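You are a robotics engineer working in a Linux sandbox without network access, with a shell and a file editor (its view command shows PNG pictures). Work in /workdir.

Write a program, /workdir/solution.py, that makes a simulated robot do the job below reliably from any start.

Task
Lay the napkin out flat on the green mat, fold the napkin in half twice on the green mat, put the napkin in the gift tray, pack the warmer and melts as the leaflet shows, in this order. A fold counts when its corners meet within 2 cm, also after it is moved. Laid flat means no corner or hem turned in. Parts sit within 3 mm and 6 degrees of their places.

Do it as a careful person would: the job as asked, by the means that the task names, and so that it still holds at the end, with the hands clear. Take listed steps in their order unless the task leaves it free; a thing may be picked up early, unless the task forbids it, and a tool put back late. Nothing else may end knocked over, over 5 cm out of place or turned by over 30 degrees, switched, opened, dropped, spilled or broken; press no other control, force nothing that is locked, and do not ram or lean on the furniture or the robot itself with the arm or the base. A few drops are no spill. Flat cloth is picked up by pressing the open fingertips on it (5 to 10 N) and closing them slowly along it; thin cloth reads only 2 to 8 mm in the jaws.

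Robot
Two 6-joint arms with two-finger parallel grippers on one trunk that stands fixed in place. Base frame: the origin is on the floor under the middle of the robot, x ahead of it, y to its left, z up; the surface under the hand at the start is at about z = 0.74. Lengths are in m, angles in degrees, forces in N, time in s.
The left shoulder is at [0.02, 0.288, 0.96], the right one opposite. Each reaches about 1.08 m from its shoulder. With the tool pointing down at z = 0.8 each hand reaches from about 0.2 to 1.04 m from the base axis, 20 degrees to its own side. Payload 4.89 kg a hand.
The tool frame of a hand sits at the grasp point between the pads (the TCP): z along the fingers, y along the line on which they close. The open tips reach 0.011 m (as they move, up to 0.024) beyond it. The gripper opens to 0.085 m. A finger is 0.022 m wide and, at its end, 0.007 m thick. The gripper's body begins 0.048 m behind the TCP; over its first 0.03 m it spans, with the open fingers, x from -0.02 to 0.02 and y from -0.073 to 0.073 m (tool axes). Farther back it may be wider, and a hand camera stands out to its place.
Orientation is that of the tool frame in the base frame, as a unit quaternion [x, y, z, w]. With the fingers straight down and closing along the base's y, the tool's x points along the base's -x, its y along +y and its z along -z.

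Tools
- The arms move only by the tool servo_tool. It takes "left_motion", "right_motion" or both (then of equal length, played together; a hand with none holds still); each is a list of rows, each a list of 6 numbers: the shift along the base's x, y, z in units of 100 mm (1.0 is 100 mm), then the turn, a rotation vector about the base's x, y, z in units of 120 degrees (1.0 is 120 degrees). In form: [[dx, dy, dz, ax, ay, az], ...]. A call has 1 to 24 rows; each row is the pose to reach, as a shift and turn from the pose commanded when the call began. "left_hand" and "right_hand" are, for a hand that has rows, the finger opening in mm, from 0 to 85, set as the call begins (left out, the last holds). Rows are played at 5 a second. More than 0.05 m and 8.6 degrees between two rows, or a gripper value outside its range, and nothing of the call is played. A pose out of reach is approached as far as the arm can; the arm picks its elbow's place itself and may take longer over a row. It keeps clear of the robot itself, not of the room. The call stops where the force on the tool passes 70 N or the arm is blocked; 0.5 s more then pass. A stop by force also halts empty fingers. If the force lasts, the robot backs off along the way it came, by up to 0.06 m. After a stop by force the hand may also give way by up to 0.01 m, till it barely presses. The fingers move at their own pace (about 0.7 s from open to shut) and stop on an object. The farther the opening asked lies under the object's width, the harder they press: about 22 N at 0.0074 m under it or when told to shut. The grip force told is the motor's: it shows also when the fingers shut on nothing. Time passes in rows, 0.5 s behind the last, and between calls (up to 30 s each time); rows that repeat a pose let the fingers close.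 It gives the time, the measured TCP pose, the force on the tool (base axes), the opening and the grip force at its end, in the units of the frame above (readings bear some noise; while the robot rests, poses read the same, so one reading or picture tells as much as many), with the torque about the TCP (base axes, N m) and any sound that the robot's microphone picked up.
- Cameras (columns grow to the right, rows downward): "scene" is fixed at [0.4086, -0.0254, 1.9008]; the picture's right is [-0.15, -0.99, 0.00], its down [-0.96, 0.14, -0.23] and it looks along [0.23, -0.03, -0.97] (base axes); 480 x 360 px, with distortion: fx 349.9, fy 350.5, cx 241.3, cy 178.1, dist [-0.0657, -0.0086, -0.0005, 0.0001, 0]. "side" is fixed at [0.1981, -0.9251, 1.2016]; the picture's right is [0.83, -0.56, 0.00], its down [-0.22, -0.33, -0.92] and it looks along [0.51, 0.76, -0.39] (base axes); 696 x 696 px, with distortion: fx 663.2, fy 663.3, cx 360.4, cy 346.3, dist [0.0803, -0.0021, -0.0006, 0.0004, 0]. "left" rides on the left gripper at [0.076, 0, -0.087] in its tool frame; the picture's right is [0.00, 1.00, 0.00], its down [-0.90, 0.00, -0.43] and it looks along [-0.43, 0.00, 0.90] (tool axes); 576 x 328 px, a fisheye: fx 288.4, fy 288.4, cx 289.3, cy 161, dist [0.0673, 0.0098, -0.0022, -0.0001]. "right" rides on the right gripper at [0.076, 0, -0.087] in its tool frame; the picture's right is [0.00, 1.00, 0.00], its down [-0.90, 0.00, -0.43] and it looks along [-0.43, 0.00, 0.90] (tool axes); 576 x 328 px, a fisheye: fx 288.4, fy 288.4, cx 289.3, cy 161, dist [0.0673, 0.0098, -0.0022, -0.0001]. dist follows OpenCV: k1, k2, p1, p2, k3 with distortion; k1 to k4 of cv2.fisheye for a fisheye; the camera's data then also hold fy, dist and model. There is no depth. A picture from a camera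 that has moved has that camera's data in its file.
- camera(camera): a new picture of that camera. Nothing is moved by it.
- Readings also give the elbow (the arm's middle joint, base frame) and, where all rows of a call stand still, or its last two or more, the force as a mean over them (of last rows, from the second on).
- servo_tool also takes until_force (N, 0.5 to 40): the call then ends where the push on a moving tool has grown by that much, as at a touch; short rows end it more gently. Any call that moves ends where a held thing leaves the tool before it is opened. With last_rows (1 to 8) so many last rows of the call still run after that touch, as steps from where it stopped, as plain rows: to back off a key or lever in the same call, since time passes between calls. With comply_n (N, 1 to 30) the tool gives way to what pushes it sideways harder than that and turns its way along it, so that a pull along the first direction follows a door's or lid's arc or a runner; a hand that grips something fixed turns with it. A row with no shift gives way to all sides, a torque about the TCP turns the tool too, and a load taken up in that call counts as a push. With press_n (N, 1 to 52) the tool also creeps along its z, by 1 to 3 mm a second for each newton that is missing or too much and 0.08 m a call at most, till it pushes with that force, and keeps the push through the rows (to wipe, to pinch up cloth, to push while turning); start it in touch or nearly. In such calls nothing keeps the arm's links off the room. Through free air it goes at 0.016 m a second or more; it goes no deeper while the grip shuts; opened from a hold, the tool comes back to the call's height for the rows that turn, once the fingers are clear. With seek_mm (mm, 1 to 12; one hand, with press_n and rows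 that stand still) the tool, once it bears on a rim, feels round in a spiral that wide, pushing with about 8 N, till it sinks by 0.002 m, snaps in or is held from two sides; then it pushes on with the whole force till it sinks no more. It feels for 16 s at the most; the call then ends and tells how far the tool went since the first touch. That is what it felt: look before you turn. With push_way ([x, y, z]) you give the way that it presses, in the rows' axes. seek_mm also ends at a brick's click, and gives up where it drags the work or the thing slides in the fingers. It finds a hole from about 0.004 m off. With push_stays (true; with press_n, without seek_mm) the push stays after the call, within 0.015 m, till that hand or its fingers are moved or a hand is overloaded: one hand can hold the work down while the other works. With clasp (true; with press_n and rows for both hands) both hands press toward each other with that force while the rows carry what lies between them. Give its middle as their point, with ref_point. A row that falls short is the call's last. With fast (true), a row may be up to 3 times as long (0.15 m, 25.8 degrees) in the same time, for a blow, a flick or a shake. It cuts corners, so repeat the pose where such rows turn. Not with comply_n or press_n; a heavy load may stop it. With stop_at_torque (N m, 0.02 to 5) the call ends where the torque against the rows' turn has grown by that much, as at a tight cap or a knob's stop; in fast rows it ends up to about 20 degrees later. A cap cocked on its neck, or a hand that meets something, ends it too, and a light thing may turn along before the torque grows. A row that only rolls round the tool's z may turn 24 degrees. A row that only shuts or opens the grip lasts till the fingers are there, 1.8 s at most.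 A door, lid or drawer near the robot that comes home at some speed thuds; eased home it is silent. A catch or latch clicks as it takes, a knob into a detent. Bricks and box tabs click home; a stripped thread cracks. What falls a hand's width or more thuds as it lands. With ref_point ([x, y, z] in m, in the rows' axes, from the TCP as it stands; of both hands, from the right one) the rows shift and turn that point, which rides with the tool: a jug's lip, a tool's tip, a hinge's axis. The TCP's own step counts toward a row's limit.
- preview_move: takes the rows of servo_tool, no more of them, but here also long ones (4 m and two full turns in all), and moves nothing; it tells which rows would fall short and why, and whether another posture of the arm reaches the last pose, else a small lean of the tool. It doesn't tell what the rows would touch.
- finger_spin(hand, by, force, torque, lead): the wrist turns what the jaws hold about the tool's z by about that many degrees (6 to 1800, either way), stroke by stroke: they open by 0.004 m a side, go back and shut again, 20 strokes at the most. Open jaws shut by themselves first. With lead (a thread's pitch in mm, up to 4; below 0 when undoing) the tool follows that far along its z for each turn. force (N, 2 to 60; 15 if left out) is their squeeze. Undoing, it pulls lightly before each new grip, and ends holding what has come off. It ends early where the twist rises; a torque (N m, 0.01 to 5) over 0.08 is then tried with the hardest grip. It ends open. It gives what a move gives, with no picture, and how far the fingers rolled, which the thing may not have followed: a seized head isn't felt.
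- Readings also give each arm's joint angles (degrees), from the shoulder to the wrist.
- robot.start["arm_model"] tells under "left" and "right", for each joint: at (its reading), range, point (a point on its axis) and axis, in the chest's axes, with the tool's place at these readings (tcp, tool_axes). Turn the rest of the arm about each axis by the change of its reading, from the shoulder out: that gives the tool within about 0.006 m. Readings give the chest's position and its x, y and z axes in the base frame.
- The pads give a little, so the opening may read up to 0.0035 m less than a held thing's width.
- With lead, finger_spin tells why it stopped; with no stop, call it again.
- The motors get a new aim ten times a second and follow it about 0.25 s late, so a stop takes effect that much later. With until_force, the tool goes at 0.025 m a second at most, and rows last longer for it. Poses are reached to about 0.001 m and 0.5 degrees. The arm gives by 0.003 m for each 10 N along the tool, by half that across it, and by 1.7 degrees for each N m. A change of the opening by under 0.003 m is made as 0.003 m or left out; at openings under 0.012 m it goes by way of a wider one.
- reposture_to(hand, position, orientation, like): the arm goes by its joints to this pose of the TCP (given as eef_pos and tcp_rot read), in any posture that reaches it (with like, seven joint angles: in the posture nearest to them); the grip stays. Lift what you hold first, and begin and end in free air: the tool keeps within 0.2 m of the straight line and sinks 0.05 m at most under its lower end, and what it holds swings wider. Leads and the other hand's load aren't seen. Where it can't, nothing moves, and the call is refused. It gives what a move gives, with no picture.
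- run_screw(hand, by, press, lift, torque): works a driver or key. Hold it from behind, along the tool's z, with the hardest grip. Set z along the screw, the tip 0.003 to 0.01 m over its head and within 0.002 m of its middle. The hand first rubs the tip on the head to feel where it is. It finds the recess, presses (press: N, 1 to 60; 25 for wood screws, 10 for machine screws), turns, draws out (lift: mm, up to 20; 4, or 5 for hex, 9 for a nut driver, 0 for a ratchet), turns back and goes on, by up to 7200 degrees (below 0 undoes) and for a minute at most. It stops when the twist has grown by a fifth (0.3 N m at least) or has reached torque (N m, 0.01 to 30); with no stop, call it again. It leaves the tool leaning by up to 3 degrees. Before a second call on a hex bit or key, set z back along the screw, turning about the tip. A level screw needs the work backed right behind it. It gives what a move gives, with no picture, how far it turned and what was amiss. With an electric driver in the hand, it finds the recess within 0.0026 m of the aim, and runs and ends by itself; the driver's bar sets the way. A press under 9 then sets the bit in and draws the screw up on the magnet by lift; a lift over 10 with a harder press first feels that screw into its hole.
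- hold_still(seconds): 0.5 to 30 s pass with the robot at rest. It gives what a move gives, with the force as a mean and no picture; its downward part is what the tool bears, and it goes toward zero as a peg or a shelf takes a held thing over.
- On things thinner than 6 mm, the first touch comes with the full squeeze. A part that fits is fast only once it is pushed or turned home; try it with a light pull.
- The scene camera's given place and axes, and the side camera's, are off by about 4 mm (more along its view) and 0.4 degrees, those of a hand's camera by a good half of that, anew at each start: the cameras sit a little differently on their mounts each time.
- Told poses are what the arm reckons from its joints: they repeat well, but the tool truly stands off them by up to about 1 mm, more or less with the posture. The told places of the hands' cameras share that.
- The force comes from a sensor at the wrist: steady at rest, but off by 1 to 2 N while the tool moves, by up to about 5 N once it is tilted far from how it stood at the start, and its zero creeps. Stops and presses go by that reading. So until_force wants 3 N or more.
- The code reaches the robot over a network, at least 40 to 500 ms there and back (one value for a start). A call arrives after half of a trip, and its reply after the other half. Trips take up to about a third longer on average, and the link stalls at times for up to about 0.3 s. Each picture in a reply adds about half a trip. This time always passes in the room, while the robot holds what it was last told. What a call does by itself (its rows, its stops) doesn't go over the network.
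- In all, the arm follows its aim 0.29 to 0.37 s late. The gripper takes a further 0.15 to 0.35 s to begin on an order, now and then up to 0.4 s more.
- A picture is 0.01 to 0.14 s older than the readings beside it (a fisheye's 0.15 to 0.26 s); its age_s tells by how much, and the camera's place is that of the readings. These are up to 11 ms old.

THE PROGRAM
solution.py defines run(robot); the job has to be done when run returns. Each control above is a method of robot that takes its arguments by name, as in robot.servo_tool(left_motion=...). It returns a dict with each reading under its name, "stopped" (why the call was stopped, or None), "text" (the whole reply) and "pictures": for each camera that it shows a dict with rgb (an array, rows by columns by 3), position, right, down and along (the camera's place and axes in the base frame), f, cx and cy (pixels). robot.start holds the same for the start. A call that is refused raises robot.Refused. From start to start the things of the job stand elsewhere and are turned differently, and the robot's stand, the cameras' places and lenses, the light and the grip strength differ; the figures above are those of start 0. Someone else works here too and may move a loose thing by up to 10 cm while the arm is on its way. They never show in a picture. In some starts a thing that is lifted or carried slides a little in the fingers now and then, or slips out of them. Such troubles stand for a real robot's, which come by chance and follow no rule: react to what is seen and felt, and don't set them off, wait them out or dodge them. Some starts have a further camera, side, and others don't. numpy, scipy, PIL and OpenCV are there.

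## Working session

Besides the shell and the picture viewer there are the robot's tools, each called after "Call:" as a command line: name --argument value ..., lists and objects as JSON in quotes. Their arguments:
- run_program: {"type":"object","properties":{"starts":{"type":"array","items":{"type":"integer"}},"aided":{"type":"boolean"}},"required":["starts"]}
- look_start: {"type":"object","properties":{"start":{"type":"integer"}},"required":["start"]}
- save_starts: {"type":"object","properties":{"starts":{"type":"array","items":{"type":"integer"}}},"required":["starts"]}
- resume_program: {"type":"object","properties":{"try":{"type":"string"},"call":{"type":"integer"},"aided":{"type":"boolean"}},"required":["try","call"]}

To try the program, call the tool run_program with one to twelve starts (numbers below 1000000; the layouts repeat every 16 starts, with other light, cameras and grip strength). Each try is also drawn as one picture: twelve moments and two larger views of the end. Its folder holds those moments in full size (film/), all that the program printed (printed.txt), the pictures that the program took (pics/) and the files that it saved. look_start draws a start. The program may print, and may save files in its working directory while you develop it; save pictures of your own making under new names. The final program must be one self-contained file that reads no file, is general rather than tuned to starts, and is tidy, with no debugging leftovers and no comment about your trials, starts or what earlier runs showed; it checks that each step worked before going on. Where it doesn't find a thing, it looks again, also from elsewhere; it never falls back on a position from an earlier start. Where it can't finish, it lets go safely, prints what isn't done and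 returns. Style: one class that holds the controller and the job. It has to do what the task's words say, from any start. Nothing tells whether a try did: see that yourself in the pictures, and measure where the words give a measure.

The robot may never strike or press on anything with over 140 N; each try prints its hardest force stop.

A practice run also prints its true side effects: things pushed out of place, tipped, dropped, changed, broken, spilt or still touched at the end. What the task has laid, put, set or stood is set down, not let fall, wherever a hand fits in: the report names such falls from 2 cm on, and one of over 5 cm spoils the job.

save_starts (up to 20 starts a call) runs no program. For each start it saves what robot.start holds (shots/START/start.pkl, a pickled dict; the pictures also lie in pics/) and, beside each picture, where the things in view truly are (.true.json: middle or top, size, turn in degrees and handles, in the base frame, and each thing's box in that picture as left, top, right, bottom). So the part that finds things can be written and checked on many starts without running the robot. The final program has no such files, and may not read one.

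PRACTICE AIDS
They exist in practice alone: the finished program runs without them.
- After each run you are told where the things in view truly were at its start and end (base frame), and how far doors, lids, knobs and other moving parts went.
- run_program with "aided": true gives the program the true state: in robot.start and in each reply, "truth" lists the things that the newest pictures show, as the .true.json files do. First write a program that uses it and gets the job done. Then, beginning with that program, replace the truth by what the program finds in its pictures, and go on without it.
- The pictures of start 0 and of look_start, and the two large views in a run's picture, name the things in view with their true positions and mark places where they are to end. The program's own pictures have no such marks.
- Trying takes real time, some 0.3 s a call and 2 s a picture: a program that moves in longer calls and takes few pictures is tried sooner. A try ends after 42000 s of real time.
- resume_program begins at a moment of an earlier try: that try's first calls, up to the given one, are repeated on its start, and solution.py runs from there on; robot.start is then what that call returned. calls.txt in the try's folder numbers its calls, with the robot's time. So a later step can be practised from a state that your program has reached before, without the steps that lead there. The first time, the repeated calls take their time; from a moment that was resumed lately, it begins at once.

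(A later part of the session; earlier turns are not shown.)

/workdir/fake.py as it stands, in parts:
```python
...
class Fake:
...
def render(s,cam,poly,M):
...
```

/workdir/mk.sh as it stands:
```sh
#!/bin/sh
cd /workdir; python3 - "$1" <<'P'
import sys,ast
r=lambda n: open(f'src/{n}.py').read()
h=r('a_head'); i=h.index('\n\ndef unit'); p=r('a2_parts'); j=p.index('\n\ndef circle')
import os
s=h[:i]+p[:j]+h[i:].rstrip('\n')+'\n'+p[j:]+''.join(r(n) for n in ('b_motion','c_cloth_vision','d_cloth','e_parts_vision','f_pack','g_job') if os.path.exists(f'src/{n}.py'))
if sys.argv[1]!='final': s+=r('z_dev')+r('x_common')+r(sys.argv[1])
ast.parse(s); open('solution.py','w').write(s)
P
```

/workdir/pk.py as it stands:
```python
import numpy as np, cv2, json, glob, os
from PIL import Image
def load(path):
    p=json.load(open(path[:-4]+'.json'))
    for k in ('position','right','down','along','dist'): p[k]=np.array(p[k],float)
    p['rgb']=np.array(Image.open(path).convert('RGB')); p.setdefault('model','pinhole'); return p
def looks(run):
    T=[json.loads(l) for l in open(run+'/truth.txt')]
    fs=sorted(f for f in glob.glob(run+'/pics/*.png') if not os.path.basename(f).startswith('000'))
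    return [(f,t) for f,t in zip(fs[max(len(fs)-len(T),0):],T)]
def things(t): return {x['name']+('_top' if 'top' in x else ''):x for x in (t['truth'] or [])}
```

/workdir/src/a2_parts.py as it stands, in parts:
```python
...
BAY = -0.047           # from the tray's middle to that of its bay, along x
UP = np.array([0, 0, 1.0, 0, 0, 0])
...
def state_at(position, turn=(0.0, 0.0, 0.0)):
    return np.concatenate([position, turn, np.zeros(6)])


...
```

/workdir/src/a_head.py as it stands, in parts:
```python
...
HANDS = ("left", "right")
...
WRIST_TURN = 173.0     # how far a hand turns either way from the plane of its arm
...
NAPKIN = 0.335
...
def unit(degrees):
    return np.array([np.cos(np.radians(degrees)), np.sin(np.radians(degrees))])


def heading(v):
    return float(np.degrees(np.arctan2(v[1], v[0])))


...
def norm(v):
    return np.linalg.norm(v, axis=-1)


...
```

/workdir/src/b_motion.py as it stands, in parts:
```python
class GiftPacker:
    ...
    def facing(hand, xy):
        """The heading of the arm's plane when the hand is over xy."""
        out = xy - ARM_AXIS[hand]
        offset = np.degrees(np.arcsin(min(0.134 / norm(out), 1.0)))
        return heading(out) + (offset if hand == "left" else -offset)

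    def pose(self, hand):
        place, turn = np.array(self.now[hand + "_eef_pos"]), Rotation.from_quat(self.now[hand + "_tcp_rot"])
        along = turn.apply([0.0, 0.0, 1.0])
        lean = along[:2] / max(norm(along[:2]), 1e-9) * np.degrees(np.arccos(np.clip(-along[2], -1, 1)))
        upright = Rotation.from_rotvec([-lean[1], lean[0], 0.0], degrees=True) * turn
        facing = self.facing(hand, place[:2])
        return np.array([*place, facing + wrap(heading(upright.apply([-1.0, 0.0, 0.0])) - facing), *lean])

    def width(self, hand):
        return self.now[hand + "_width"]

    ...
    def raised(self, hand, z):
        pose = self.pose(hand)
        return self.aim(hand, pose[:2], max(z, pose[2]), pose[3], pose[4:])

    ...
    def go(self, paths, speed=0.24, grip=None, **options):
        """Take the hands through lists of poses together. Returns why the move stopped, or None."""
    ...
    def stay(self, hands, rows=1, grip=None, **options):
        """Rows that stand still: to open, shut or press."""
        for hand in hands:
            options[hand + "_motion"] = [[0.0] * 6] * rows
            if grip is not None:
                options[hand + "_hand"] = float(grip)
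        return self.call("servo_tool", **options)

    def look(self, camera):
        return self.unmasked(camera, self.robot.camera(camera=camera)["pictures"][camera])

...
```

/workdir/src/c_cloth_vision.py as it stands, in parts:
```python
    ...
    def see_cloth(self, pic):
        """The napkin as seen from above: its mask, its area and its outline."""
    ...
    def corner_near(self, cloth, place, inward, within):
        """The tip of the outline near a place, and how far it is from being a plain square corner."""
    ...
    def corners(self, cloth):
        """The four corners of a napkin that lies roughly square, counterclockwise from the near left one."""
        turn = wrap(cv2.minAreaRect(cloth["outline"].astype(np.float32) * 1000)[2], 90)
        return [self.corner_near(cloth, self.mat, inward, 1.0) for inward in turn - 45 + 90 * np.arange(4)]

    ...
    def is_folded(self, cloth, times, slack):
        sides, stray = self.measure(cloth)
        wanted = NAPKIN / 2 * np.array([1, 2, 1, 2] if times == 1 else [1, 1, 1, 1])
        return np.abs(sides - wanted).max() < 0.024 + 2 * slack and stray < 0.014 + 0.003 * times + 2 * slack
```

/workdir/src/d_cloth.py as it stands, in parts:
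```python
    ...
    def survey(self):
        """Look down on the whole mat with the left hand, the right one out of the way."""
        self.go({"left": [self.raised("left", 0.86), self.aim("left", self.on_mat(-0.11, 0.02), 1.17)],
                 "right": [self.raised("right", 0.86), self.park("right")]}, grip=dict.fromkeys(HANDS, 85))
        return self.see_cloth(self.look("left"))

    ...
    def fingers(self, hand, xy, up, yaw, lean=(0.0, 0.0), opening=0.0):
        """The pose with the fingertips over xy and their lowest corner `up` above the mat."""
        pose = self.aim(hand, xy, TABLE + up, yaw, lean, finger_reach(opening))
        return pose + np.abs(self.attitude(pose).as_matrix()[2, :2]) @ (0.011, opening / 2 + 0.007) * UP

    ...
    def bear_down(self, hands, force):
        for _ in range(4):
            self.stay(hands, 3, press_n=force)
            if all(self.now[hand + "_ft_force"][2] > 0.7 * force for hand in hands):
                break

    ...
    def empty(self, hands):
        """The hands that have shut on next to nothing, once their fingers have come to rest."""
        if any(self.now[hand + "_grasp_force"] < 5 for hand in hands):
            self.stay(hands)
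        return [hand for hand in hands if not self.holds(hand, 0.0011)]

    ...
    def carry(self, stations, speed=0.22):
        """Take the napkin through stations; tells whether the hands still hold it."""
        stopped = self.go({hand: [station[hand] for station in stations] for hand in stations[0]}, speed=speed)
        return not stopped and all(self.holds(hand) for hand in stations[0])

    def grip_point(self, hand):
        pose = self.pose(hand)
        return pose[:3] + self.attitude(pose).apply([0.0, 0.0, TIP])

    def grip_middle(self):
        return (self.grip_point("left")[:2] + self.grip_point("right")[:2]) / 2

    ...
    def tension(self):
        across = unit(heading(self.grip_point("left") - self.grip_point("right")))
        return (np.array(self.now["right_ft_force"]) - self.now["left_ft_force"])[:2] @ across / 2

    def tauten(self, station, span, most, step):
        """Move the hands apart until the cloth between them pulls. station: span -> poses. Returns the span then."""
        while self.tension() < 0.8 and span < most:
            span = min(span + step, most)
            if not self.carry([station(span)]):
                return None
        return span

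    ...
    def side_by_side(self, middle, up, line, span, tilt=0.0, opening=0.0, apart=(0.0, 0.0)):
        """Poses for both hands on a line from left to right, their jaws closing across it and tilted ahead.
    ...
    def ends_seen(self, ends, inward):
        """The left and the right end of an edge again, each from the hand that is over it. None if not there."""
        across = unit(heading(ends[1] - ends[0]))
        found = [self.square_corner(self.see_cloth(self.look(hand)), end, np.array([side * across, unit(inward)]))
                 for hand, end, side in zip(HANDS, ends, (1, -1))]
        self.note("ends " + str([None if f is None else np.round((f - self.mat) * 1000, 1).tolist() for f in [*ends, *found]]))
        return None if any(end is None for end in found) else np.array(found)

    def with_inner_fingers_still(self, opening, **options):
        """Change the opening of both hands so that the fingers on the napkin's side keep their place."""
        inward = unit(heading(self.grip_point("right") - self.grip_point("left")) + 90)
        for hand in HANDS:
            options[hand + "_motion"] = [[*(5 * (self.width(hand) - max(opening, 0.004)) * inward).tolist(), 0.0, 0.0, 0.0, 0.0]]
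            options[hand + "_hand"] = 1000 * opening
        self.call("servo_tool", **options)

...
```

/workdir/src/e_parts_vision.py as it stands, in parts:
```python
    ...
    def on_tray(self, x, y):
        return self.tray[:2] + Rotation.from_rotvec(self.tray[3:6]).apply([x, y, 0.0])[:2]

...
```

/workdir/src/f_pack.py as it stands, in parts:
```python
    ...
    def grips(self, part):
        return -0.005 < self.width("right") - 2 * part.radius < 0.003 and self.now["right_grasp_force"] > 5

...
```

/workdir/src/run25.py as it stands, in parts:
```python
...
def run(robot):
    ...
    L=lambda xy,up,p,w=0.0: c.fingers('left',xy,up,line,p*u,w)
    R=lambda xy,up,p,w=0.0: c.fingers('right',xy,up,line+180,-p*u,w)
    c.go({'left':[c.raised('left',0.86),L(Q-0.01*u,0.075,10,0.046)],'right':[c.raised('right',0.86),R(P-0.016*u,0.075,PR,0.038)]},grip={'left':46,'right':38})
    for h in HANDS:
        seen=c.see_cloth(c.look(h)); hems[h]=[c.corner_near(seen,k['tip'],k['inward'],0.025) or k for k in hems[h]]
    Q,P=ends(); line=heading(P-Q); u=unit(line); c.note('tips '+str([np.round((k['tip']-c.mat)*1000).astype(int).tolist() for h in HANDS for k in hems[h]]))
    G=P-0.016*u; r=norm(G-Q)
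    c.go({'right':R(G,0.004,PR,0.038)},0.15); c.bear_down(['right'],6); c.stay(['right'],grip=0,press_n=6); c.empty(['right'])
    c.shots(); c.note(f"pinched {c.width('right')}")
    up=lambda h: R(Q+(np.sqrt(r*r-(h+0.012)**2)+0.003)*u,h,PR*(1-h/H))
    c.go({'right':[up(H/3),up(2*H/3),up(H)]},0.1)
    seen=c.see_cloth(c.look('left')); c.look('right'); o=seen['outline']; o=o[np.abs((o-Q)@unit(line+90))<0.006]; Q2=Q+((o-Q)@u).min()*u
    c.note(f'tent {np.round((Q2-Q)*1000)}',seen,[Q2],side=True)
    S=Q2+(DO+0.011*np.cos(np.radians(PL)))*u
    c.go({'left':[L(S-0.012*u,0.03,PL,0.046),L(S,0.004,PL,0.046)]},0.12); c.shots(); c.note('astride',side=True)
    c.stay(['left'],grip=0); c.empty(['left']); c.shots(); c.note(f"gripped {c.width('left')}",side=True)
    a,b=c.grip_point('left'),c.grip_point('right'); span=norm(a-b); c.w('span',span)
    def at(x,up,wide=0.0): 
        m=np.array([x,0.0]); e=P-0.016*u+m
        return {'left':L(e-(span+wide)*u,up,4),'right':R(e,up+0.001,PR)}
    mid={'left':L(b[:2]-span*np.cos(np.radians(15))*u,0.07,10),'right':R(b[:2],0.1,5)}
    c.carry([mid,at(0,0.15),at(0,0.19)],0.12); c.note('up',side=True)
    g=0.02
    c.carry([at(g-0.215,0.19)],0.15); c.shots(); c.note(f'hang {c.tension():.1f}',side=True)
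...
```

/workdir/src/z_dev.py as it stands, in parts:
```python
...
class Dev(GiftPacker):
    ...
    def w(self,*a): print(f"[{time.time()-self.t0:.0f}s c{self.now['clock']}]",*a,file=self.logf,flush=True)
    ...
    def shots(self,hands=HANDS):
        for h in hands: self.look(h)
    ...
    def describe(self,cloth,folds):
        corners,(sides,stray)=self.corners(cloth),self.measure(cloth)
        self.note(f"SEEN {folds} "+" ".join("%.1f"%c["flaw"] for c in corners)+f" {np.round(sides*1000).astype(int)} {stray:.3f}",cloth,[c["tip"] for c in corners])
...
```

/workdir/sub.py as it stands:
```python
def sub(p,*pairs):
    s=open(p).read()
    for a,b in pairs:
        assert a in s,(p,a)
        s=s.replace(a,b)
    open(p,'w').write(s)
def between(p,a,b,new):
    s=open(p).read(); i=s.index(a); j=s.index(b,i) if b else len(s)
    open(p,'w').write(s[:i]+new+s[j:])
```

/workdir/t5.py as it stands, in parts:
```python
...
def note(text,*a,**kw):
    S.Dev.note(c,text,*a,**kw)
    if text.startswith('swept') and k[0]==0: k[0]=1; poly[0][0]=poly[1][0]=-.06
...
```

```bash
cd /workdir; grep -v "^\[.*\]    *\(look\|TEXT\)" runs/038*/log.txt | cut -c1-260; head -c 1500 runs/038*/truth.txt
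```

```text
[2s c187.8] N1 SEEN 1 area 0.0572 TRUE open 0.51 top 0.752 [[150, 14, 2], [-187, 21, 1], [-193, 23, 4], [138, 21, 1]]
[10s c191.4]    servo_tool {'left_motion': 13, 'left_hand': 46.0, 'right_motion': 13, 'right_hand': 38.0}  |l [0.7251, 0.3271, 0.8382][-90.0, 0.0, -10.0] F[0.2, 0.4, 0.0] w0.0461 g0.0 |r [0.7236, 0.1627, 0.8397][89.0, -0.0, 10.0] F[-0.1, 0.2, 0.4] w0.038 g0.0
[14s c191.4] N2 tips [[-192, 23], [148, 11], [-197, -137], [153, -139]]  TRUE open 0.51 top 0.752 [[150, 14, 2], [-187, 21, 1], [-193, 23, 4], [138, 21, 1]]
[18s c193.2]    servo_tool {'right_motion': 4}  |r [0.7263, 0.1695, 0.7686][90.0, 0.0, 10.0] F[-0.3, -0.1, 0.7] w0.038 g0.0
[25s c194.6]    servo_tool {'press_n': 6, 'right_motion': 3}  |r [0.7267, 0.1704, 0.7655][90.0, 0.0, 10.0] F[-0.6, -0.3, 5.2] w0.0383 g0.7
[48s c197.1]    servo_tool {'press_n': 6, 'right_motion': 1, 'right_hand': 0.0}  |r [0.7266, 0.1705, 0.767][90.0, 0.0, 10.0] F[-1.1, 1.3, 5.1] w0.0023 g27.9
[53s c197.1] N3 pinched 0.0023  TRUE open 0.48 top 0.754 [[150, -3, 2], [-185, 5, 1], [-192, 6, 4], [138, 2, 1]]
[75s c199.2]    servo_tool {'right_motion': 6}  |r [0.724, 0.2037, 0.8423][90.0, 3.0, 3.0] F[-0.1, 0.2, -0.9] w0.0023 g28.5
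[85s c199.2] N4 tent [ 0. 11.] area 0.0299 TRUE open 0.41 top 0.83 [[144, -27, 2], [-175, -14, 1], [-182, -14, 3], [135, -19, 1]]
[101s c201.4]    servo_tool {'left_motion': 5}  |l [0.7267, 0.2926, 0.7688][-90.0, -0.0, -25.0] F[0.3, -0.3, 0.1] w0.0461 g0.1
[110s c201.4] N5 astride  TRUE open 0.41 top 0.83 [[142, -27, 2], [-174, -14, 1], [-182, -14, 2], [133, -19, 1]]
[143s c204.1]    servo_tool {'left_motion': 1, 'left_hand': 0.0}  |l [0.7268, 0.2926, 0.7692][-90.0, -0.0, -25.0] F[-0.1, -0.3, 2.7] w0.0029 g27.4
[152s c204.1] N6 gripped 0.0029  TRUE open 0.36 top 0.83 [[130, -20, 2], [-152, -4, 1], [-157, -1, 3], [119, -13, 1]]
[152s c204.1] span 0.10522086674392722
[187s c207.2]    servo_tool {'left_motion': 10, 'right_motion': 10}  |l [0.7255, 0.2801, 0.9545][-90.0, 0.0, -4.0] F[0.0, -1.4, -0.9] w0.0023 g27.8 |r [0.7259, 0.1696, 0.957][90.0, -0.0, 10.0] F[-0.2, 1.9, 0.2] w0.0023 g27.3
[190s c207.2] N7 up  TRUE open 0.07 top 0.958 [[-4, 19, 45], [-30, 29, 60], [-51, 31, 61], [-3, 7, 57]]
[221s c209.7]    servo_tool {'left_motion': 8, 'right_motion': 8}  |l [0.5301, 0.2814, 0.9552][-90.0, -0.0, -4.0] F[0.3, -2.4, -1.2] w0.0023 g27.5 |r [0.5304, 0.1696, 0.9572][90.0, 0.0, 10.0] F[0.1, 2.5, 0.8] w0.0023 g27.7
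[230s c209.7] N8 hang 2.5  TRUE open 0.07 top 0.958 [[-198, 20, 45], [-223, 30, 60], [-245, 32, 61], [-201, 7, 57]]
[276s c213.1]    servo_tool {'left_motion': 12, 'right_motion': 12}  |l [0.7468, 0.2804, 0.7768][-90.0, 0.0, -4.0] F[-0.6, -2.0, 2.1] w0.0029 g27.5 |r [0.7466, 0.1696, 0.7783][90.0, 0.0, 10.0] F[-0.5, 2.3, 1.2] w0.0023 g28.1
[284s c213.1] N9 laid  TRUE open 0.23 top 0.78 [[-140, 26, 1], [-125, 35, 1], [-131, 38, 5], [-118, 12, 0]]
[299s c214.8]    servo_tool {'left_motion': 1, 'left_hand': 30.0, 'right_motion': 1, 'right_hand': 30.0}  |l [0.7464, 0.2805, 0.7761][-90.0, 0.0, -4.0] F[-0.5, 0.2, 0.4] w0.0296 g0.0 |r [0.7465, 0.1697, 0.7782][90.0, 0.0, 10.0] F[-0.2, 0.5, 0.6] w0.0304 g0.0
[303s c214.8] N10 opened  TRUE open 0.24 top 0.776 [[-143, 26, 1], [-129, 35, 1], [-135, 38, 5], [-120, 13, 0]]
[315s c216.6]    servo_tool {'left_motion': 4, 'right_motion': 4}  |l [0.746, 0.2803, 0.8167][-90.0, 0.0, -4.0] F[0.1, -0.1, -0.3] w0.0296 g0.0 |r [0.7462, 0.1695, 0.8182][90.0, 0.0, 10.0] F[-0.1, 0.1, -0.2] w0.0304 g0.0
[319s c216.6] N11 clear  TRUE open 0.26 top 0.758 [[-143, 26, 1], [-129, 35, 1], [-135, 37, 5], [-120, 13, 0]]
{"cam": "left", "n": 1, "pos": [0.5632228, 0.31800444, 1.25934742], "truth": [{"name": "napkin", "centre": [0.725, 0.236, 0.742], "corners": [[0.555, 0.319, 0.744], [0.556, 0.152, 0.746], [0.893, 0.151, 0.752], [0.898, 0.31, 0.742]], "top_z": 0.752, "own_corners": [[0.898, 0.31, 0.742], [0.561, 0.317, 0.741], [0.555, 0.319, 0.744], [0.886, 0.317, 0.741]], "lies_open": 0.51}, {"name": "green mat", "top": [0.748, 0.298, 0.74], "size": [0.44, 0.44], "yaw": -90.0}, {"name": "gift tray", "top": [0.635, -0.057, 0.758], "size": [0.208, 0.208], "yaw": -90.0}, {"name": "beeswax tealight", "centre": [0.588, -0.227, 0.764], "size": [0.038, 0.038, 0.024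], "yaw": -90.0, "tilt": 0, "foot_top_z": [0.752, 0.776]}, {"name": "melt warmer", "centre": [0.787, -0.236, 0.781], "size": [0.058, 0.058, 0.058], "yaw": 34.0, "tilt": 0, "foot_top_z": [0.752, 0.81]}, {"name": "warmer dish", "centre": [0.8, -0.36, 0.762], "size": [0.058, 0.058, 0.021], "yaw": -44.0, "tilt": 0, "foot_top_z": [0.752, 0.773]}, {"name": "pink wax melt", "centre": [0.679, -0.362, 0.762], "size": [0.03, 0.03, 0.021], "yaw": -90.0, "tilt": 0, "foot_top_z": [0.752, 0.773]}, {"name": "green wax melt", "centre": [0.679, -0.222, 0.762], "size": [0.03, 0.03, 0.021], "yaw": -90.0, "tilt": 0, "foot_top_z": [0.752, 0.773]}, {"name": "orange wax melt", "centre": [0.605, -0.279, 0.762], "size": [0.03, 0.03, 0.021], "yaw": 71.0, "tilt": 0, "foot_top_z": [0.752, 0.773]}, {"name": "purple wax melt", "centre": [0.679, -0.292, 0.762], "size": 
```

```bash
cd /workdir; python3 - <<'P'
import sub
sub.sub('pk.py',("    return [(f,t) for f,t in zip(fs,T)]","    return [(f,t) for f,t in zip(fs[max(len(fs)-len(T),0):],T)]"))
P
ls runs/038*/pics | head -50; python3 sh.py v/a.png runs/038_start70 420 4 0.16 150 4ls 5ls 6ls 8ls 9ls 10l 11l; cat t6.py
```

```text
128_left.json
128_left.png
129_left.json
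129_left.png
131_left.json
131_left.png
132_right.json
132_right.png
136_left.json
136_left.png
137_right.json
137_right.png
140_left.json
140_left.png
141_right.json
141_right.png
142_side.json
142_side.png
144_left.json
144_left.png
145_right.json
145_right.png
146_side.json
146_side.png
148_left.json
148_left.png
149_right.json
149_right.png
150_side.json
150_side.png
152_side.json
152_side.png
154_left.json
154_left.png
155_right.json
155_right.png
157_side.json
157_side.png
159_left.json
159_left.png
160_right.json
160_right.png
161_side.json
161_side.png
163_left.json
163_left.png
164_right.json
164_right.png
166_left.json
166_left.png
import sys,os,numpy as np,fake,importlib.util
sp=importlib.util.spec_from_file_location('s','/workdir/solution.py'); S=importlib.util.module_from_spec(sp); sp.loader.exec_module(S)
os.makedirs('/tmp/f',exist_ok=True)
M=np.array([.748,.296]); poly=[[-.19,.02],[-.19,-.142],[.145,-.142],[.145,.02]]
f=fake.Fake(6,lambda s,cam: fake.render(s,cam,poly,M)); os.chdir('/tmp/f')
o=f.servo_tool
def st(**a):
    n=o(**a)
    for h in S.HANDS:
        if h+'_hand' in a: n[h+'_grasp_force']=20*(a[h+'_hand']<1)
    f.last=n
    return n
f.servo_tool=st
c=S.Dev(f); c.mat=M; c.survey(); f.start=dict(f.last,pictures=f.start['pictures'])
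S.run(f)
```

View /workdir/v/a.png

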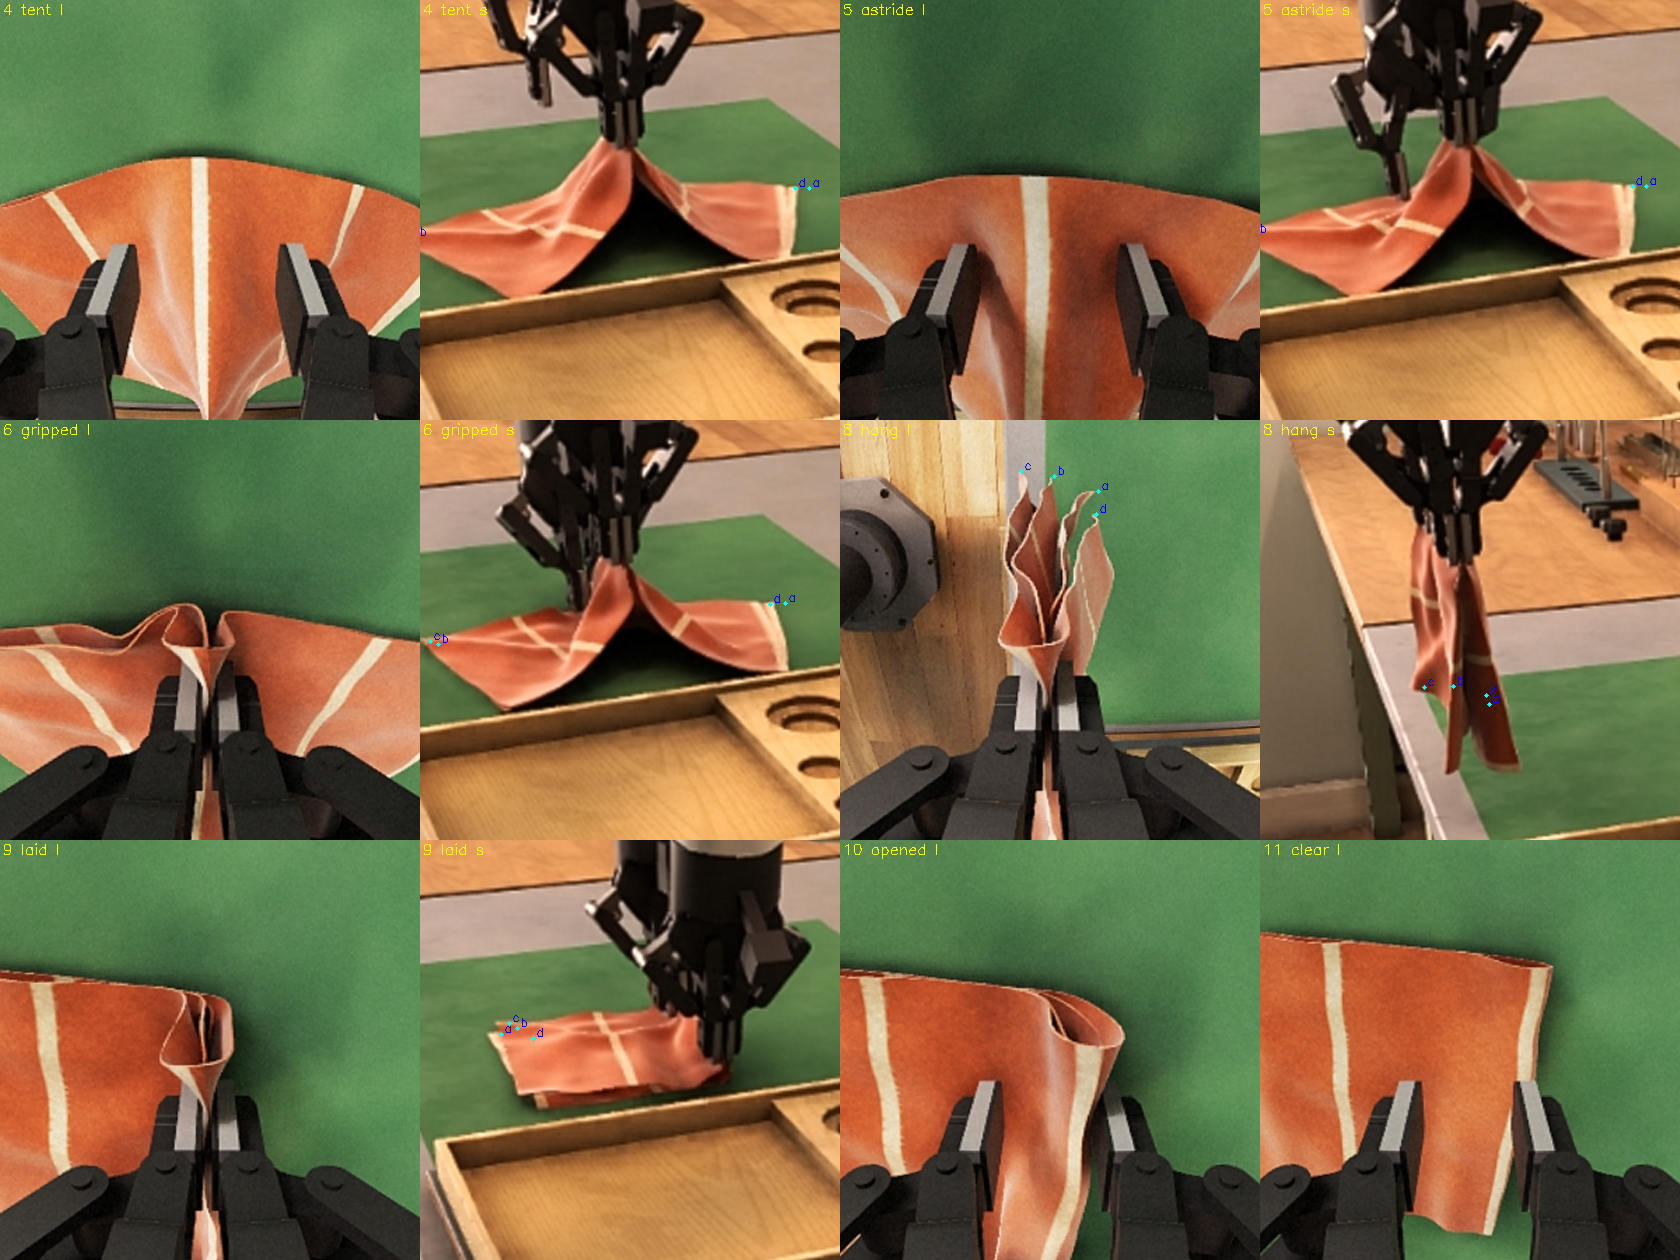

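```bash
cd /workdir; cp src/d_cloth.py old/d_cloth_classical.py
cat > src/run26.py <<'E'
def setup(robot):
    c=Dev(robot); c.fits=[]; c.mat=np.array([0.748,0.296]); c.tray=state_at([0.6816,-0.056,0.0])
    c.camera_errors={'right':np.array([-2.0,-1.8,1.9,3.2,-6.3,-2.3])/1000,'left':np.array([0.8,1.8,-1.2,-0.5,-1.8,-2.8])/1000}
    return c
def run_no(): 
    b=os.path.basename(os.getcwd())[:3]
    return int(b) if b.isdigit() else 0
def fold2(c,cloth,H=0.05,grips=(0.094,0.062,0.034),PL=25,PR=10,W=0.04,UP0=0.003):
    K=c.corners(cloth); hems={'left':[K[0],K[3]],'right':[K[1],K[2]]}
    def ends(): return [np.mean([k['tip'] for k in hems[h]],0) for h in HANDS]
    Q,P=ends(); line=heading(P-Q); u=unit(line)
    L=lambda xy,up,p,w=0.0: c.fingers('left',xy,up,line,p*u,w)
    R=lambda xy,up,p,w=0.0: c.fingers('right',xy,up,line+180,-p*u,w)
    c.go({'left':[c.raised('left',0.86),L(Q,0.075,10,W)],'right':[c.raised('right',0.86),R(P-0.016*u,0.075,PR,0.038)]},grip={'left':1000*W,'right':38})
    for h in HANDS:
        seen=c.see_cloth(c.look(h)); hems[h]=[c.corner_near(seen,k['tip'],k['inward'],0.025) or k for k in hems[h]]
    Q,P=ends(); line=heading(P-Q); u=unit(line); c.note('tips '+str([np.round((k['tip']-c.mat)*1000).astype(int).tolist() for h in HANDS for k in hems[h]]))
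    G=P-0.016*u; r=norm(G-Q)
    c.go({'right':R(G,0.004,PR,0.038)},0.15); c.bear_down(['right'],6); c.stay(['right'],grip=0,press_n=6); c.empty(['right'])
    c.note(f"pinched {c.width('right')}")
    up=lambda h: R(Q+(np.sqrt(r*r-(h+0.004)**2)-0.002)*u,h,PR*(1-h/H))
    c.go({'right':[up(H/2),up(H)]},0.1)
    for d in grips:
        S=Q+d*u
        c.go({'left':[L(S-0.01*u,0.03,PL,W)]*(d==grips[0])+[L(S,UP0,PL,W)]},0.12,grip={'left':1000*W}); c.look('left'); c.note('astride')
        c.stay(['left'],grip=0); c.empty(['left']); c.look('left'); c.note(f"gripped {c.width('left')}",side=d==grips[-1])
        if d!=grips[-1]: c.stay(['left'],grip=1000*W)
    a,b=c.grip_point('left'),c.grip_point('right'); span=norm(a-b); c.w('span',span)
    def at(m,up,way,wide,pl=5,pr=13):
        return c.side_by_side(m,up,way,wide,apart=(pl,pr))
    m=(a+b)[:2]/2
    if not c.carry([at(m,0.065,line,span,10,8),at(m,0.19,line,span)],0.12): c.w('LOST')
    goal=np.array([c.on_tray(BAY,0.0)[0],c.mat[1]-0.12]); hang=goal+(0,0.215)
    c.look('left'); c.note(f'up {c.tension():.1f}')
    if not c.carry([at(m+(hang-m)*f,0.19,line+(-180-line)*f,span) for f in (0.25,0.5,0.75,1)],0.15): c.w('LOST')
    span=c.tauten(lambda w: at(hang,0.19,-180,w),span,span+0.016,0.004) or span
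    c.shots(); c.note(f'hang {c.tension():.1f} {span:.3f}',side=True)
    if not c.carry([at(goal+(0,y),z,-180,span) for y,z in ((0.205,0.16),(0.135,0.135),(0.09,0.1),(0.0,0.011))],0.14): c.w('LOST')
    c.look('left'); c.note('laid')
    c.stay(HANDS,grip=30)
    c.go({h:[c.pose(h)+0.03*UP,c.raised(h,0.86)] for h in HANDS},0.15); c.shots(); c.note('clear',side=True)
def stow2(c,cloth,deep=0.026,gap=0.012,tilt=2.0,span=0.136):
    ends=np.array([k['tip'] for k in c.corners(cloth)[1:3]]); w=deep+gap; apart=(13,5.5)
    def at(up):
        line=heading(ends[1]-ends[0])
        return c.side_by_side(ends.mean(0)+(w/2-gap)*unit(line+90),up,line,span,tilt,w,apart)
    if c.go({h:[c.raised(h,0.9),p+0.1*UP,p] for h,p in at(0.05).items()},grip=dict.fromkeys(HANDS,1000*w)): return False
    ends=c.ends_seen(ends,heading(ends[1]-ends[0])+90)
    if ends is None or c.go(at(0.003),0.15): return False
    c.bear_down(HANDS,3); c.look('right'); c.note('pinned')
    for o in (0.016,0.0): c.with_inner_fingers_still(o,press_n=3)
    c.empty(HANDS); c.note(f"swept {c.width('left')} {c.width('right')}",shot=True)
    start,span,line=c.grip_middle(),c.span(),heading(ends[1]-ends[0]); square=np.degrees(c.tray[5])
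    def over_bay(left,up): return c.side_by_side(c.on_tray(BAY+0.004,left),up,square,span,apart=apart)
    end=deep-NAPKIN/4-0.008
    if not c.carry([c.side_by_side(start-0.02*unit(line+90),0.012,line,span,apart=apart),over_bay(0.145,0.054),over_bay(0.06,0.054)],0.1): return False
    c.note('over',side=True)
    if not c.carry([over_bay(end+0.02,0.036),over_bay(end,0.026)],0.08): return False
    c.note('landed',side=True,shot=True)
    c.with_inner_fingers_still(0.026)
    c.go({h:c.pose(h)+0.09*UP for h in HANDS},0.12); c.note('left in bay',shot=True,side=True)
def run(robot):
    c=setup(robot)
    cloth=c.see_cloth(c.look('left')); c.note('SEEN 1',cloth)
    fold2(c,cloth)
    cloth=c.survey(); c.describe(cloth,2 if c.is_folded(cloth,2,0.0) else None)
    stow2(c,cloth)
E
./mk.sh run26; python3 - <<'P'
s=open('/workdir/t6.py').read()
s=s.replace("f=fake.Fake(6,lambda s,cam: fake.render(s,cam,poly,M))","P2=[[-.195,.025],[-.195,-.14],[-.03,-.14],[-.03,.025]]\nf=fake.Fake(6,lambda s,cam: fake.render(s,cam,P2 if os.path.exists('/tmp/f/log.txt') and 'clear' in open('/tmp/f/log.txt').read() else poly,M))")
open('/workdir/t6.py','w').write(s)
P
rm -f /tmp/f/log.txt; python3 t6.py 2>&1 | tail; grep -v "look\|TEXT" /tmp/f/log.txt | cut -c1-230
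```

```text
[0s c1.7] N1 SEEN 1 area 0.0547 TRUE open 0.22 top 0.81 [[-92, -20, 1], [-18, -103, 1], [-19, -68, 53], [137, 6, 2]]
[0s c5.0]    servo_tool {'left_motion': 13, 'left_hand': 40.0, 'right_motion': 13, 'right_hand': 38.0}  |l [0.725, 0.3207, 0.8395][-90.0, 0.0, -10.0] F[0, 0, 0] w0.04 g0 |r [0.725, 0.1682, 0.8397][90.0, -0.0, 10.0] F[0, 0, 0] w0.0
[0s c5.0] N2 tips [[-190, 17], [145, 19], [-186, -142], [141, -142]]  TRUE open 0.22 top 0.81 [[-92, -20, 1], [-18, -103, 1], [-19, -68, 53], [137, 6, 2]]
[0s c6.5]    servo_tool {'right_motion': 4}  |r [0.7251, 0.166, 0.7687][90.0, 0.0, 10.0] F[0, 0, 0] w0.038 g0
[0s c7.8]    servo_tool {'press_n': 6, 'right_motion': 3}  |r [0.7251, 0.166, 0.7687][90.0, 0.0, 10.0] F[0, 0, 6] w0.038 g0
[0s c8.7]    servo_tool {'press_n': 6, 'right_motion': 1, 'right_hand': 0.0}  |r [0.7251, 0.166, 0.7687][90.0, 0.0, 10.0] F[0, 0, 6] w0.002 g20
[0s c8.7] N3 pinched 0.002  TRUE open 0.22 top 0.81 [[-92, -20, 1], [-18, -103, 1], [-19, -68, 53], [137, 6, 2]]
[0s c10.2]    servo_tool {'right_motion': 4}  |r [0.7251, 0.1825, 0.8145][90.0, 0.0, 0.0] F[0, 0, 0] w0.002 g20
[0s c12.3]    servo_tool {'left_motion': 7, 'left_hand': 40.0}  |l [0.7254, 0.2294, 0.7684][-90.0, -0.0, -25.0] F[0, 0, 0] w0.04 g0
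[0s c12.3] N4 astride  TRUE open 0.22 top 0.81 [[-92, -20, 1], [-18, -103, 1], [-19, -68, 53], [137, 6, 2]]
[0s c13.2]    servo_tool {'left_motion': 1, 'left_hand': 0.0}  |l [0.7254, 0.2294, 0.7684][-90.0, -0.0, -25.0] F[0, 0, 0] w0.002 g20
[0s c13.2] N5 gripped 0.002  TRUE open 0.22 top 0.81 [[-92, -20, 1], [-18, -103, 1], [-19, -68, 53], [137, 6, 2]]
[0s c14.1]    servo_tool {'left_motion': 1, 'left_hand': 40.0}  |l [0.7254, 0.2294, 0.7684][-90.0, -0.0, -25.0] F[0, 0, 0] w0.04 g0
[0s c15.2]    servo_tool {'left_motion': 2, 'left_hand': 40.0}  |l [0.7255, 0.2614, 0.7684][-90.0, -0.0, -25.0] F[0, 0, 0] w0.04 g0
[0s c15.2] N6 astride  TRUE open 0.22 top 0.81 [[-92, -20, 1], [-18, -103, 1], [-19, -68, 53], [137, 6, 2]]
[0s c16.1]    servo_tool {'left_motion': 1, 'left_hand': 0.0}  |l [0.7255, 0.2614, 0.7684][-90.0, -0.0, -25.0] F[0, 0, 0] w0.002 g20
[0s c16.1] N7 gripped 0.002  TRUE open 0.22 top 0.81 [[-92, -20, 1], [-18, -103, 1], [-19, -68, 53], [137, 6, 2]]
[0s c17.0]    servo_tool {'left_motion': 1, 'left_hand': 40.0}  |l [0.7255, 0.2614, 0.7684][-90.0, -0.0, -25.0] F[0, 0, 0] w0.04 g0
[0s c18.1]    servo_tool {'left_motion': 2, 'left_hand': 40.0}  |l [0.7256, 0.2894, 0.7684][-90.0, -0.0, -25.0] F[0, 0, 0] w0.04 g0
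[0s c18.1] N8 astride  TRUE open 0.22 top 0.81 [[-92, -20, 1], [-18, -103, 1], [-19, -68, 53], [137, 6, 2]]
[0s c19.0]    servo_tool {'left_motion': 1, 'left_hand': 0.0}  |l [0.7256, 0.2894, 0.7684][-90.0, -0.0, -25.0] F[0, 0, 0] w0.002 g20
[0s c19.0] N9 gripped 0.002  TRUE open 0.22 top 0.81 [[-92, -20, 1], [-18, -103, 1], [-19, -68, 53], [137, 6, 2]]
[0s c19.0] span 0.10666958055960453
[0s c21.5]    servo_tool {'left_motion': 9, 'right_motion': 9}  |l [0.7256, 0.2866, 0.9554][-90.0, -0.0, -5.0] F[0, 0, 0] w0.002 g20 |r [0.7251, 0.1723, 0.9564][90.0, 0.0, 13.0] F[0, 0, 0] w0.002 g20
[1s c21.5] N10 up 0.0  TRUE open 0.22 top 0.81 [[-92, -20, 1], [-18, -103, 1], [-19, -68, 53], [137, 6, 2]]
[1s c24.8]    servo_tool {'left_motion': 13, 'right_motion': 13}  |l [0.6901, 0.391, 0.9555][-163.0, -5.0, -0.0] F[0, 0, 0] w0.002 g20 |r [0.5731, 0.3868, 0.9576][0.0, 19.0, 10.0] F[0, 0, 0] w0.002 g20
[1s c25.7]    servo_tool {'left_motion': 1, 'right_motion': 1}  |l [0.6921, 0.391, 0.9555][-163.0, -5.0, -0.0] F[0, 0, 0] w0.002 g20 |r [0.5711, 0.3868, 0.9576][0.0, 19.0, 10.0] F[0, 0, 0] w0.002 g20
[1s c26.6]    servo_tool {'left_motion': 1, 'right_motion': 1}  |l [0.6941, 0.391, 0.9555][-163.0, -5.0, -0.0] F[0, 0, 0] w0.002 g20 |r [0.5691, 0.3868, 0.9576][-0.0, 19.0, 10.0] F[0, 0, 0] w0.002 g20
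[1s c27.5]    servo_tool {'left_motion': 1, 'right_motion': 1}  |l [0.6961, 0.391, 0.9555][-163.0, -5.0, -0.0] F[0, 0, 0] w0.002 g20 |r [0.5671, 0.3868, 0.9576][0.0, 19.0, 10.0] F[0, 0, 0] w0.002 g20
[1s c28.4]    servo_tool {'left_motion': 1, 'right_motion': 1}  |l [0.6981, 0.391, 0.9555][-163.0, -5.0, -0.0] F[0, 0, 0] w0.002 g20 |r [0.5656, 0.3875, 0.9575][-0.0, 18.0, 8.0] F[0, 0, 0] w0.002 g20
[1s c28.4] N11 hang 0.0 0.123  TRUE open 0.22 top 0.81 [[-92, -20, 1], [-18, -103, 1], [-19, -68, 53], [137, 6, 2]]
[1s c31.5]    servo_tool {'left_motion': 12, 'right_motion': 12}  |l [0.6981, 0.176, 0.7764][-180.0, -5.0, 0.0] F[0, 0, 0] w0.002 g20 |r [0.5677, 0.176, 0.7774][0.0, 13.0, 0.0] F[0, 0, 0] w0.002 g20
[1s c31.5] N12 laid  TRUE open 0.22 top 0.81 [[-92, -20, 1], [-18, -103, 1], [-19, -68, 53], [137, 6, 2]]
[1s c32.4]    servo_tool {'left_motion': 1, 'left_hand': 30.0, 'right_motion': 1, 'right_hand': 30.0}  |l [0.6981, 0.176, 0.7764][-180.0, -5.0, 0.0] F[0, 0, 0] w0.03 g0 |r [0.5677, 0.176, 0.7774][0.0, 13.0, 0.0] F[0, 0, 0] w0.03 g
[1s c33.9]    servo_tool {'left_motion': 4, 'right_motion': 4}  |l [0.6981, 0.176, 0.86][-180.0, -5.0, 0.0] F[0, 0, 0] w0.03 g0 |r [0.5677, 0.176, 0.86][0.0, 13.0, 0.0] F[0, 0, 0] w0.03 g0
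[1s c33.9] N13 clear  TRUE open 0.22 top 0.81 [[-92, -20, 1], [-18, -103, 1], [-19, -68, 53], [137, 6, 2]]
[1s c39.4]    servo_tool {'left_motion': 24, 'left_hand': 85.0, 'right_motion': 24, 'right_hand': 85.0}  |l [0.638, 0.316, 1.17][-0.0, 0.0, -0.0] F[0, 0, 0] w0.085 g0 |r [0.578, -0.144, 1.0][0.0, -0.0, -0.0] F[0, 0, 0] w0.085 g0
[1s c39.4] N14 SEEN 2 0.1 0.1 0.2 0.2 [162 162 165 163] 0.003 area 0.0276 TRUE open 0.22 top 0.81 [[-92, -20, 1], [-18, -103, 1], [-19, -68, 53], [137, 6, 2]]
[1s c42.7]    servo_tool {'left_motion': 13, 'left_hand': 38.0, 'right_motion': 13, 'right_hand': 38.0}  |l [0.5964, 0.2341, 1.0312][-1.0, 7.0, 1.0] F[0, 0, 0] w0.038 g0 |r [0.6476, 0.024, 0.9536][98.0, -3.0, 1.0] F[0, 0, 0] w0.03
[1s c46.0]    servo_tool {'left_motion': 13, 'left_hand': 38.0, 'right_motion': 13, 'right_hand': 38.0}  |l [0.5619, 0.1661, 0.8159][-1.0, 13.0, 2.0] F[0, 0, 0] w0.038 g0 |r [0.7053, 0.1634, 0.815][179.0, -5.0, 2.0] F[0, 0, 0] w0.
[1s c46.0] N15 ends [[-194.0, -136.0], [-32.0, -139.0], [-193.2, -138.4], [-29.5, -139.5]]  TRUE open 0.22 top 0.81 [[-92, -20, 1], [-18, -103, 1], [-19, -68, 53], [137, 6, 2]]
[1s c47.3]    servo_tool {'left_motion': 3, 'right_motion': 3}  |l [0.5635, 0.1637, 0.7689][-0.0, 13.0, 2.0] F[0, 0, 0] w0.038 g0 |r [0.7069, 0.1628, 0.768][180.0, -5.0, 2.0] F[0, 0, 0] w0.038 g0
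[1s c48.6]    servo_tool {'press_n': 3, 'left_motion': 3, 'right_motion': 3}  |l [0.5635, 0.1637, 0.7689][-0.0, 13.0, 2.0] F[0, 0, 3] w0.038 g0 |r [0.7069, 0.1628, 0.768][180.0, -5.0, 2.0] F[0, 0, 3] w0.038 g0
[1s c48.6] N16 pinned  TRUE open 0.22 top 0.81 [[-92, -20, 1], [-18, -103, 1], [-19, -68, 53], [137, 6, 2]]
[1s c49.5]    servo_tool {'press_n': 3, 'left_motion': 1, 'left_hand': 16.0, 'right_motion': 1, 'right_hand': 16.0}  |l [0.5636, 0.1747, 0.7689][-0.0, 13.0, 2.0] F[0, 0, 3] w0.016 g0 |r [0.707, 0.1738, 0.768][180.0, -5.0, 2.0] F[0
[1s c50.4]    servo_tool {'press_n': 3, 'left_motion': 1, 'left_hand': 0.0, 'right_motion': 1, 'right_hand': 0.0}  |l [0.5636, 0.1807, 0.7689][-0.0, 13.0, 2.0] F[0, 0, 3] w0.002 g20 |r [0.7071, 0.1798, 0.768][180.0, -5.0, 2.0] F[0
[1s c50.4] N17 swept 0.002 0.002  TRUE open 0.22 top 0.81 [[-92, -20, 1], [-18, -103, 1], [-19, -68, 53], [137, 6, 2]]
[1s c53.3]    servo_tool {'left_motion': 11, 'right_motion': 11}  |l [0.5651, 0.004, 0.8204][-0.0, 13.0, 0.0] F[0, 0, 0] w0.002 g20 |r [0.709, 0.004, 0.8195][180.0, -6.0, 0.0] F[0, 0, 0] w0.002 g20
[1s c53.3] N18 over  TRUE open 0.22 top 0.81 [[-92, -20, 1], [-18, -103, 1], [-19, -68, 53], [137, 6, 2]]
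[1s c56.0]    servo_tool {'left_motion': 10, 'right_motion': 10}  |l [0.5651, -0.1218, 0.7924][0.0, 13.0, 0.0] F[0, 0, 0] w0.002 g20 |r [0.709, -0.1218, 0.7915][180.0, -6.0, 0.0] F[0, 0, 0] w0.002 g20
[1s c56.0] N19 landed  TRUE open 0.22 top 0.81 [[-92, -20, 1], [-18, -103, 1], [-19, -68, 53], [137, 6, 2]]
[1s c56.9]    servo_tool {'left_motion': 1, 'left_hand': 26.0, 'right_motion': 1, 'right_hand': 26.0}  |l [0.5651, -0.1338, 0.7924][0.0, 13.0, 0.0] F[0, 0, 0] w0.026 g0 |r [0.709, -0.1338, 0.7915][180.0, -6.0, 0.0] F[0, 0, 0] w0.0
[1s c58.6]    servo_tool {'left_motion': 5, 'right_motion': 5}  |l [0.5651, -0.1338, 0.8824][0.0, 13.0, 0.0] F[0, 0, 0] w0.026 g0 |r [0.709, -0.1338, 0.8815][180.0, -6.0, 0.0] F[0, 0, 0] w0.026 g0
[1s c58.6] N20 left in bay  TRUE open 0.22 top 0.81 [[-92, -20, 1], [-18, -103, 1], [-19, -68, 53], [137, 6, 2]]
```

```bash
cd /workdir; python3 - <<'P'
import sub
sub.sub('src/run26.py',
("G=P-0.016*u; r=norm(G-Q)","G=P-0.016*u; r=0.147; Q=G-r*u"),
("grips=(0.094,0.062,0.034)","grips=(0.086,0.054,0.026)"),
("""    goal=np.array([c.on_tray(BAY,0.0)[0],c.mat[1]-0.12]); hang=goal+(0,0.215)
""","""    goal=np.array([c.mat[0]-0.1,c.mat[1]-0.155]); hang=goal+(0,0.215)
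    way=lambda m: max(-180,c.facing('left',m+(0.065,0.0))-WRIST_TURN+2)
"""),
("line+(-180-line)*f,span)","line+(way(hang)-line)*f,span)"),
("at(hang,0.19,-180,w)","at(hang,0.19,way(hang),w)"),
("at(goal+(0,y),z,-180,span)","at(goal+(0,y),z,way(goal+(0,y)),span)"))
P
./mk.sh run26; rm -f /tmp/f/log.txt; python3 t6.py 2>&1 | tail; grep -v "look\|TEXT" /tmp/f/log.txt | cut -c1-230 | sed -n 18,34p
```

```text
[0s c16.8]    servo_tool {'left_motion': 1, 'left_hand': 40.0}  |l [0.7256, 0.2727, 0.7684][-90.0, -0.0, -25.0] F[0, 0, 0] w0.04 g0
[0s c17.9]    servo_tool {'left_motion': 2, 'left_hand': 40.0}  |l [0.7257, 0.3007, 0.7684][-90.0, -0.0, -25.0] F[0, 0, 0] w0.04 g0
[0s c17.9] N8 astride  TRUE open 0.22 top 0.81 [[-92, -20, 1], [-18, -103, 1], [-19, -68, 53], [137, 6, 2]]
[0s c18.8]    servo_tool {'left_motion': 1, 'left_hand': 0.0}  |l [0.7257, 0.3007, 0.7684][-90.0, -0.0, -25.0] F[0, 0, 0] w0.002 g20
[0s c18.8] N9 gripped 0.002  TRUE open 0.22 top 0.81 [[-92, -20, 1], [-18, -103, 1], [-19, -68, 53], [137, 6, 2]]
[0s c18.8] span 0.11724200481780402
[0s c21.3]    servo_tool {'left_motion': 9, 'right_motion': 9}  |l [0.7257, 0.2974, 0.9554][-90.0, -0.0, -5.0] F[0, 0, 0] w0.002 g20 |r [0.7251, 0.1725, 0.9564][90.0, 0.0, 13.0] F[0, 0, 0] w0.002 g20
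[1s c21.3] N10 up 0.0  TRUE open 0.22 top 0.81 [[-92, -20, 1], [-18, -103, 1], [-19, -68, 53], [137, 6, 2]]
[1s c24.2]    servo_tool {'left_motion': 11, 'right_motion': 11}  |l [0.7066, 0.3719, 0.9554][-165.0, -5.0, -1.0] F[0, 0, 0] w0.002 g20 |r [0.5856, 0.3385, 0.9567][15.0, 14.0, 5.0] F[0, 0, 0] w0.002 g20
[1s c25.1]    servo_tool {'left_motion': 1, 'right_motion': 1}  |l [0.7086, 0.3724, 0.9554][-165.0, -5.0, -1.0] F[0, 0, 0] w0.002 g20 |r [0.5842, 0.3387, 0.9564][15.0, 13.0, 3.0] F[0, 0, 0] w0.002 g20
[1s c26.0]    servo_tool {'left_motion': 1, 'right_motion': 1}  |l [0.7105, 0.373, 0.9554][-165.0, -5.0, -1.0] F[0, 0, 0] w0.002 g20 |r [0.5822, 0.3381, 0.9564][15.0, 13.0, 3.0] F[0, 0, 0] w0.002 g20
[1s c26.9]    servo_tool {'left_motion': 1, 'right_motion': 1}  |l [0.7124, 0.3735, 0.9554][-165.0, -5.0, -1.0] F[0, 0, 0] w0.002 g20 |r [0.5803, 0.3376, 0.9564][15.0, 13.0, 3.0] F[0, 0, 0] w0.002 g20
[1s c27.8]    servo_tool {'left_motion': 1, 'right_motion': 1}  |l [0.7144, 0.374, 0.9554][-165.0, -5.0, -1.0] F[0, 0, 0] w0.002 g20 |r [0.5784, 0.3371, 0.9564][15.0, 13.0, 3.0] F[0, 0, 0] w0.002 g20
[1s c27.8] N11 hang 0.0 0.133  TRUE open 0.22 top 0.81 [[-92, -20, 1], [-18, -103, 1], [-19, -68, 53], [137, 6, 2]]
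[1s c30.9]    servo_tool {'left_motion': 12, 'right_motion': 12}  |l [0.7168, 0.141, 0.7764][-180.0, -5.0, 0.0] F[0, 0, 0] w0.002 g20 |r [0.5759, 0.141, 0.7774][0.0, 13.0, -0.0] F[0, 0, 0] w0.002 g20
[1s c30.9] N12 laid  TRUE open 0.22 top 0.81 [[-92, -20, 1], [-18, -103, 1], [-19, -68, 53], [137, 6, 2]]
[1s c31.8]    servo_tool {'left_motion': 1, 'left_hand': 30.0, 'right_motion': 1, 'right_hand': 30.0}  |l [0.7168, 0.141, 0.7764][-180.0, -5.0, 0.0] F[0, 0, 0] w0.03 g0 |r [0.5759, 0.141, 0.7774][0.0, 13.0, -0.0] F[0, 0, 0] w0.03 
```

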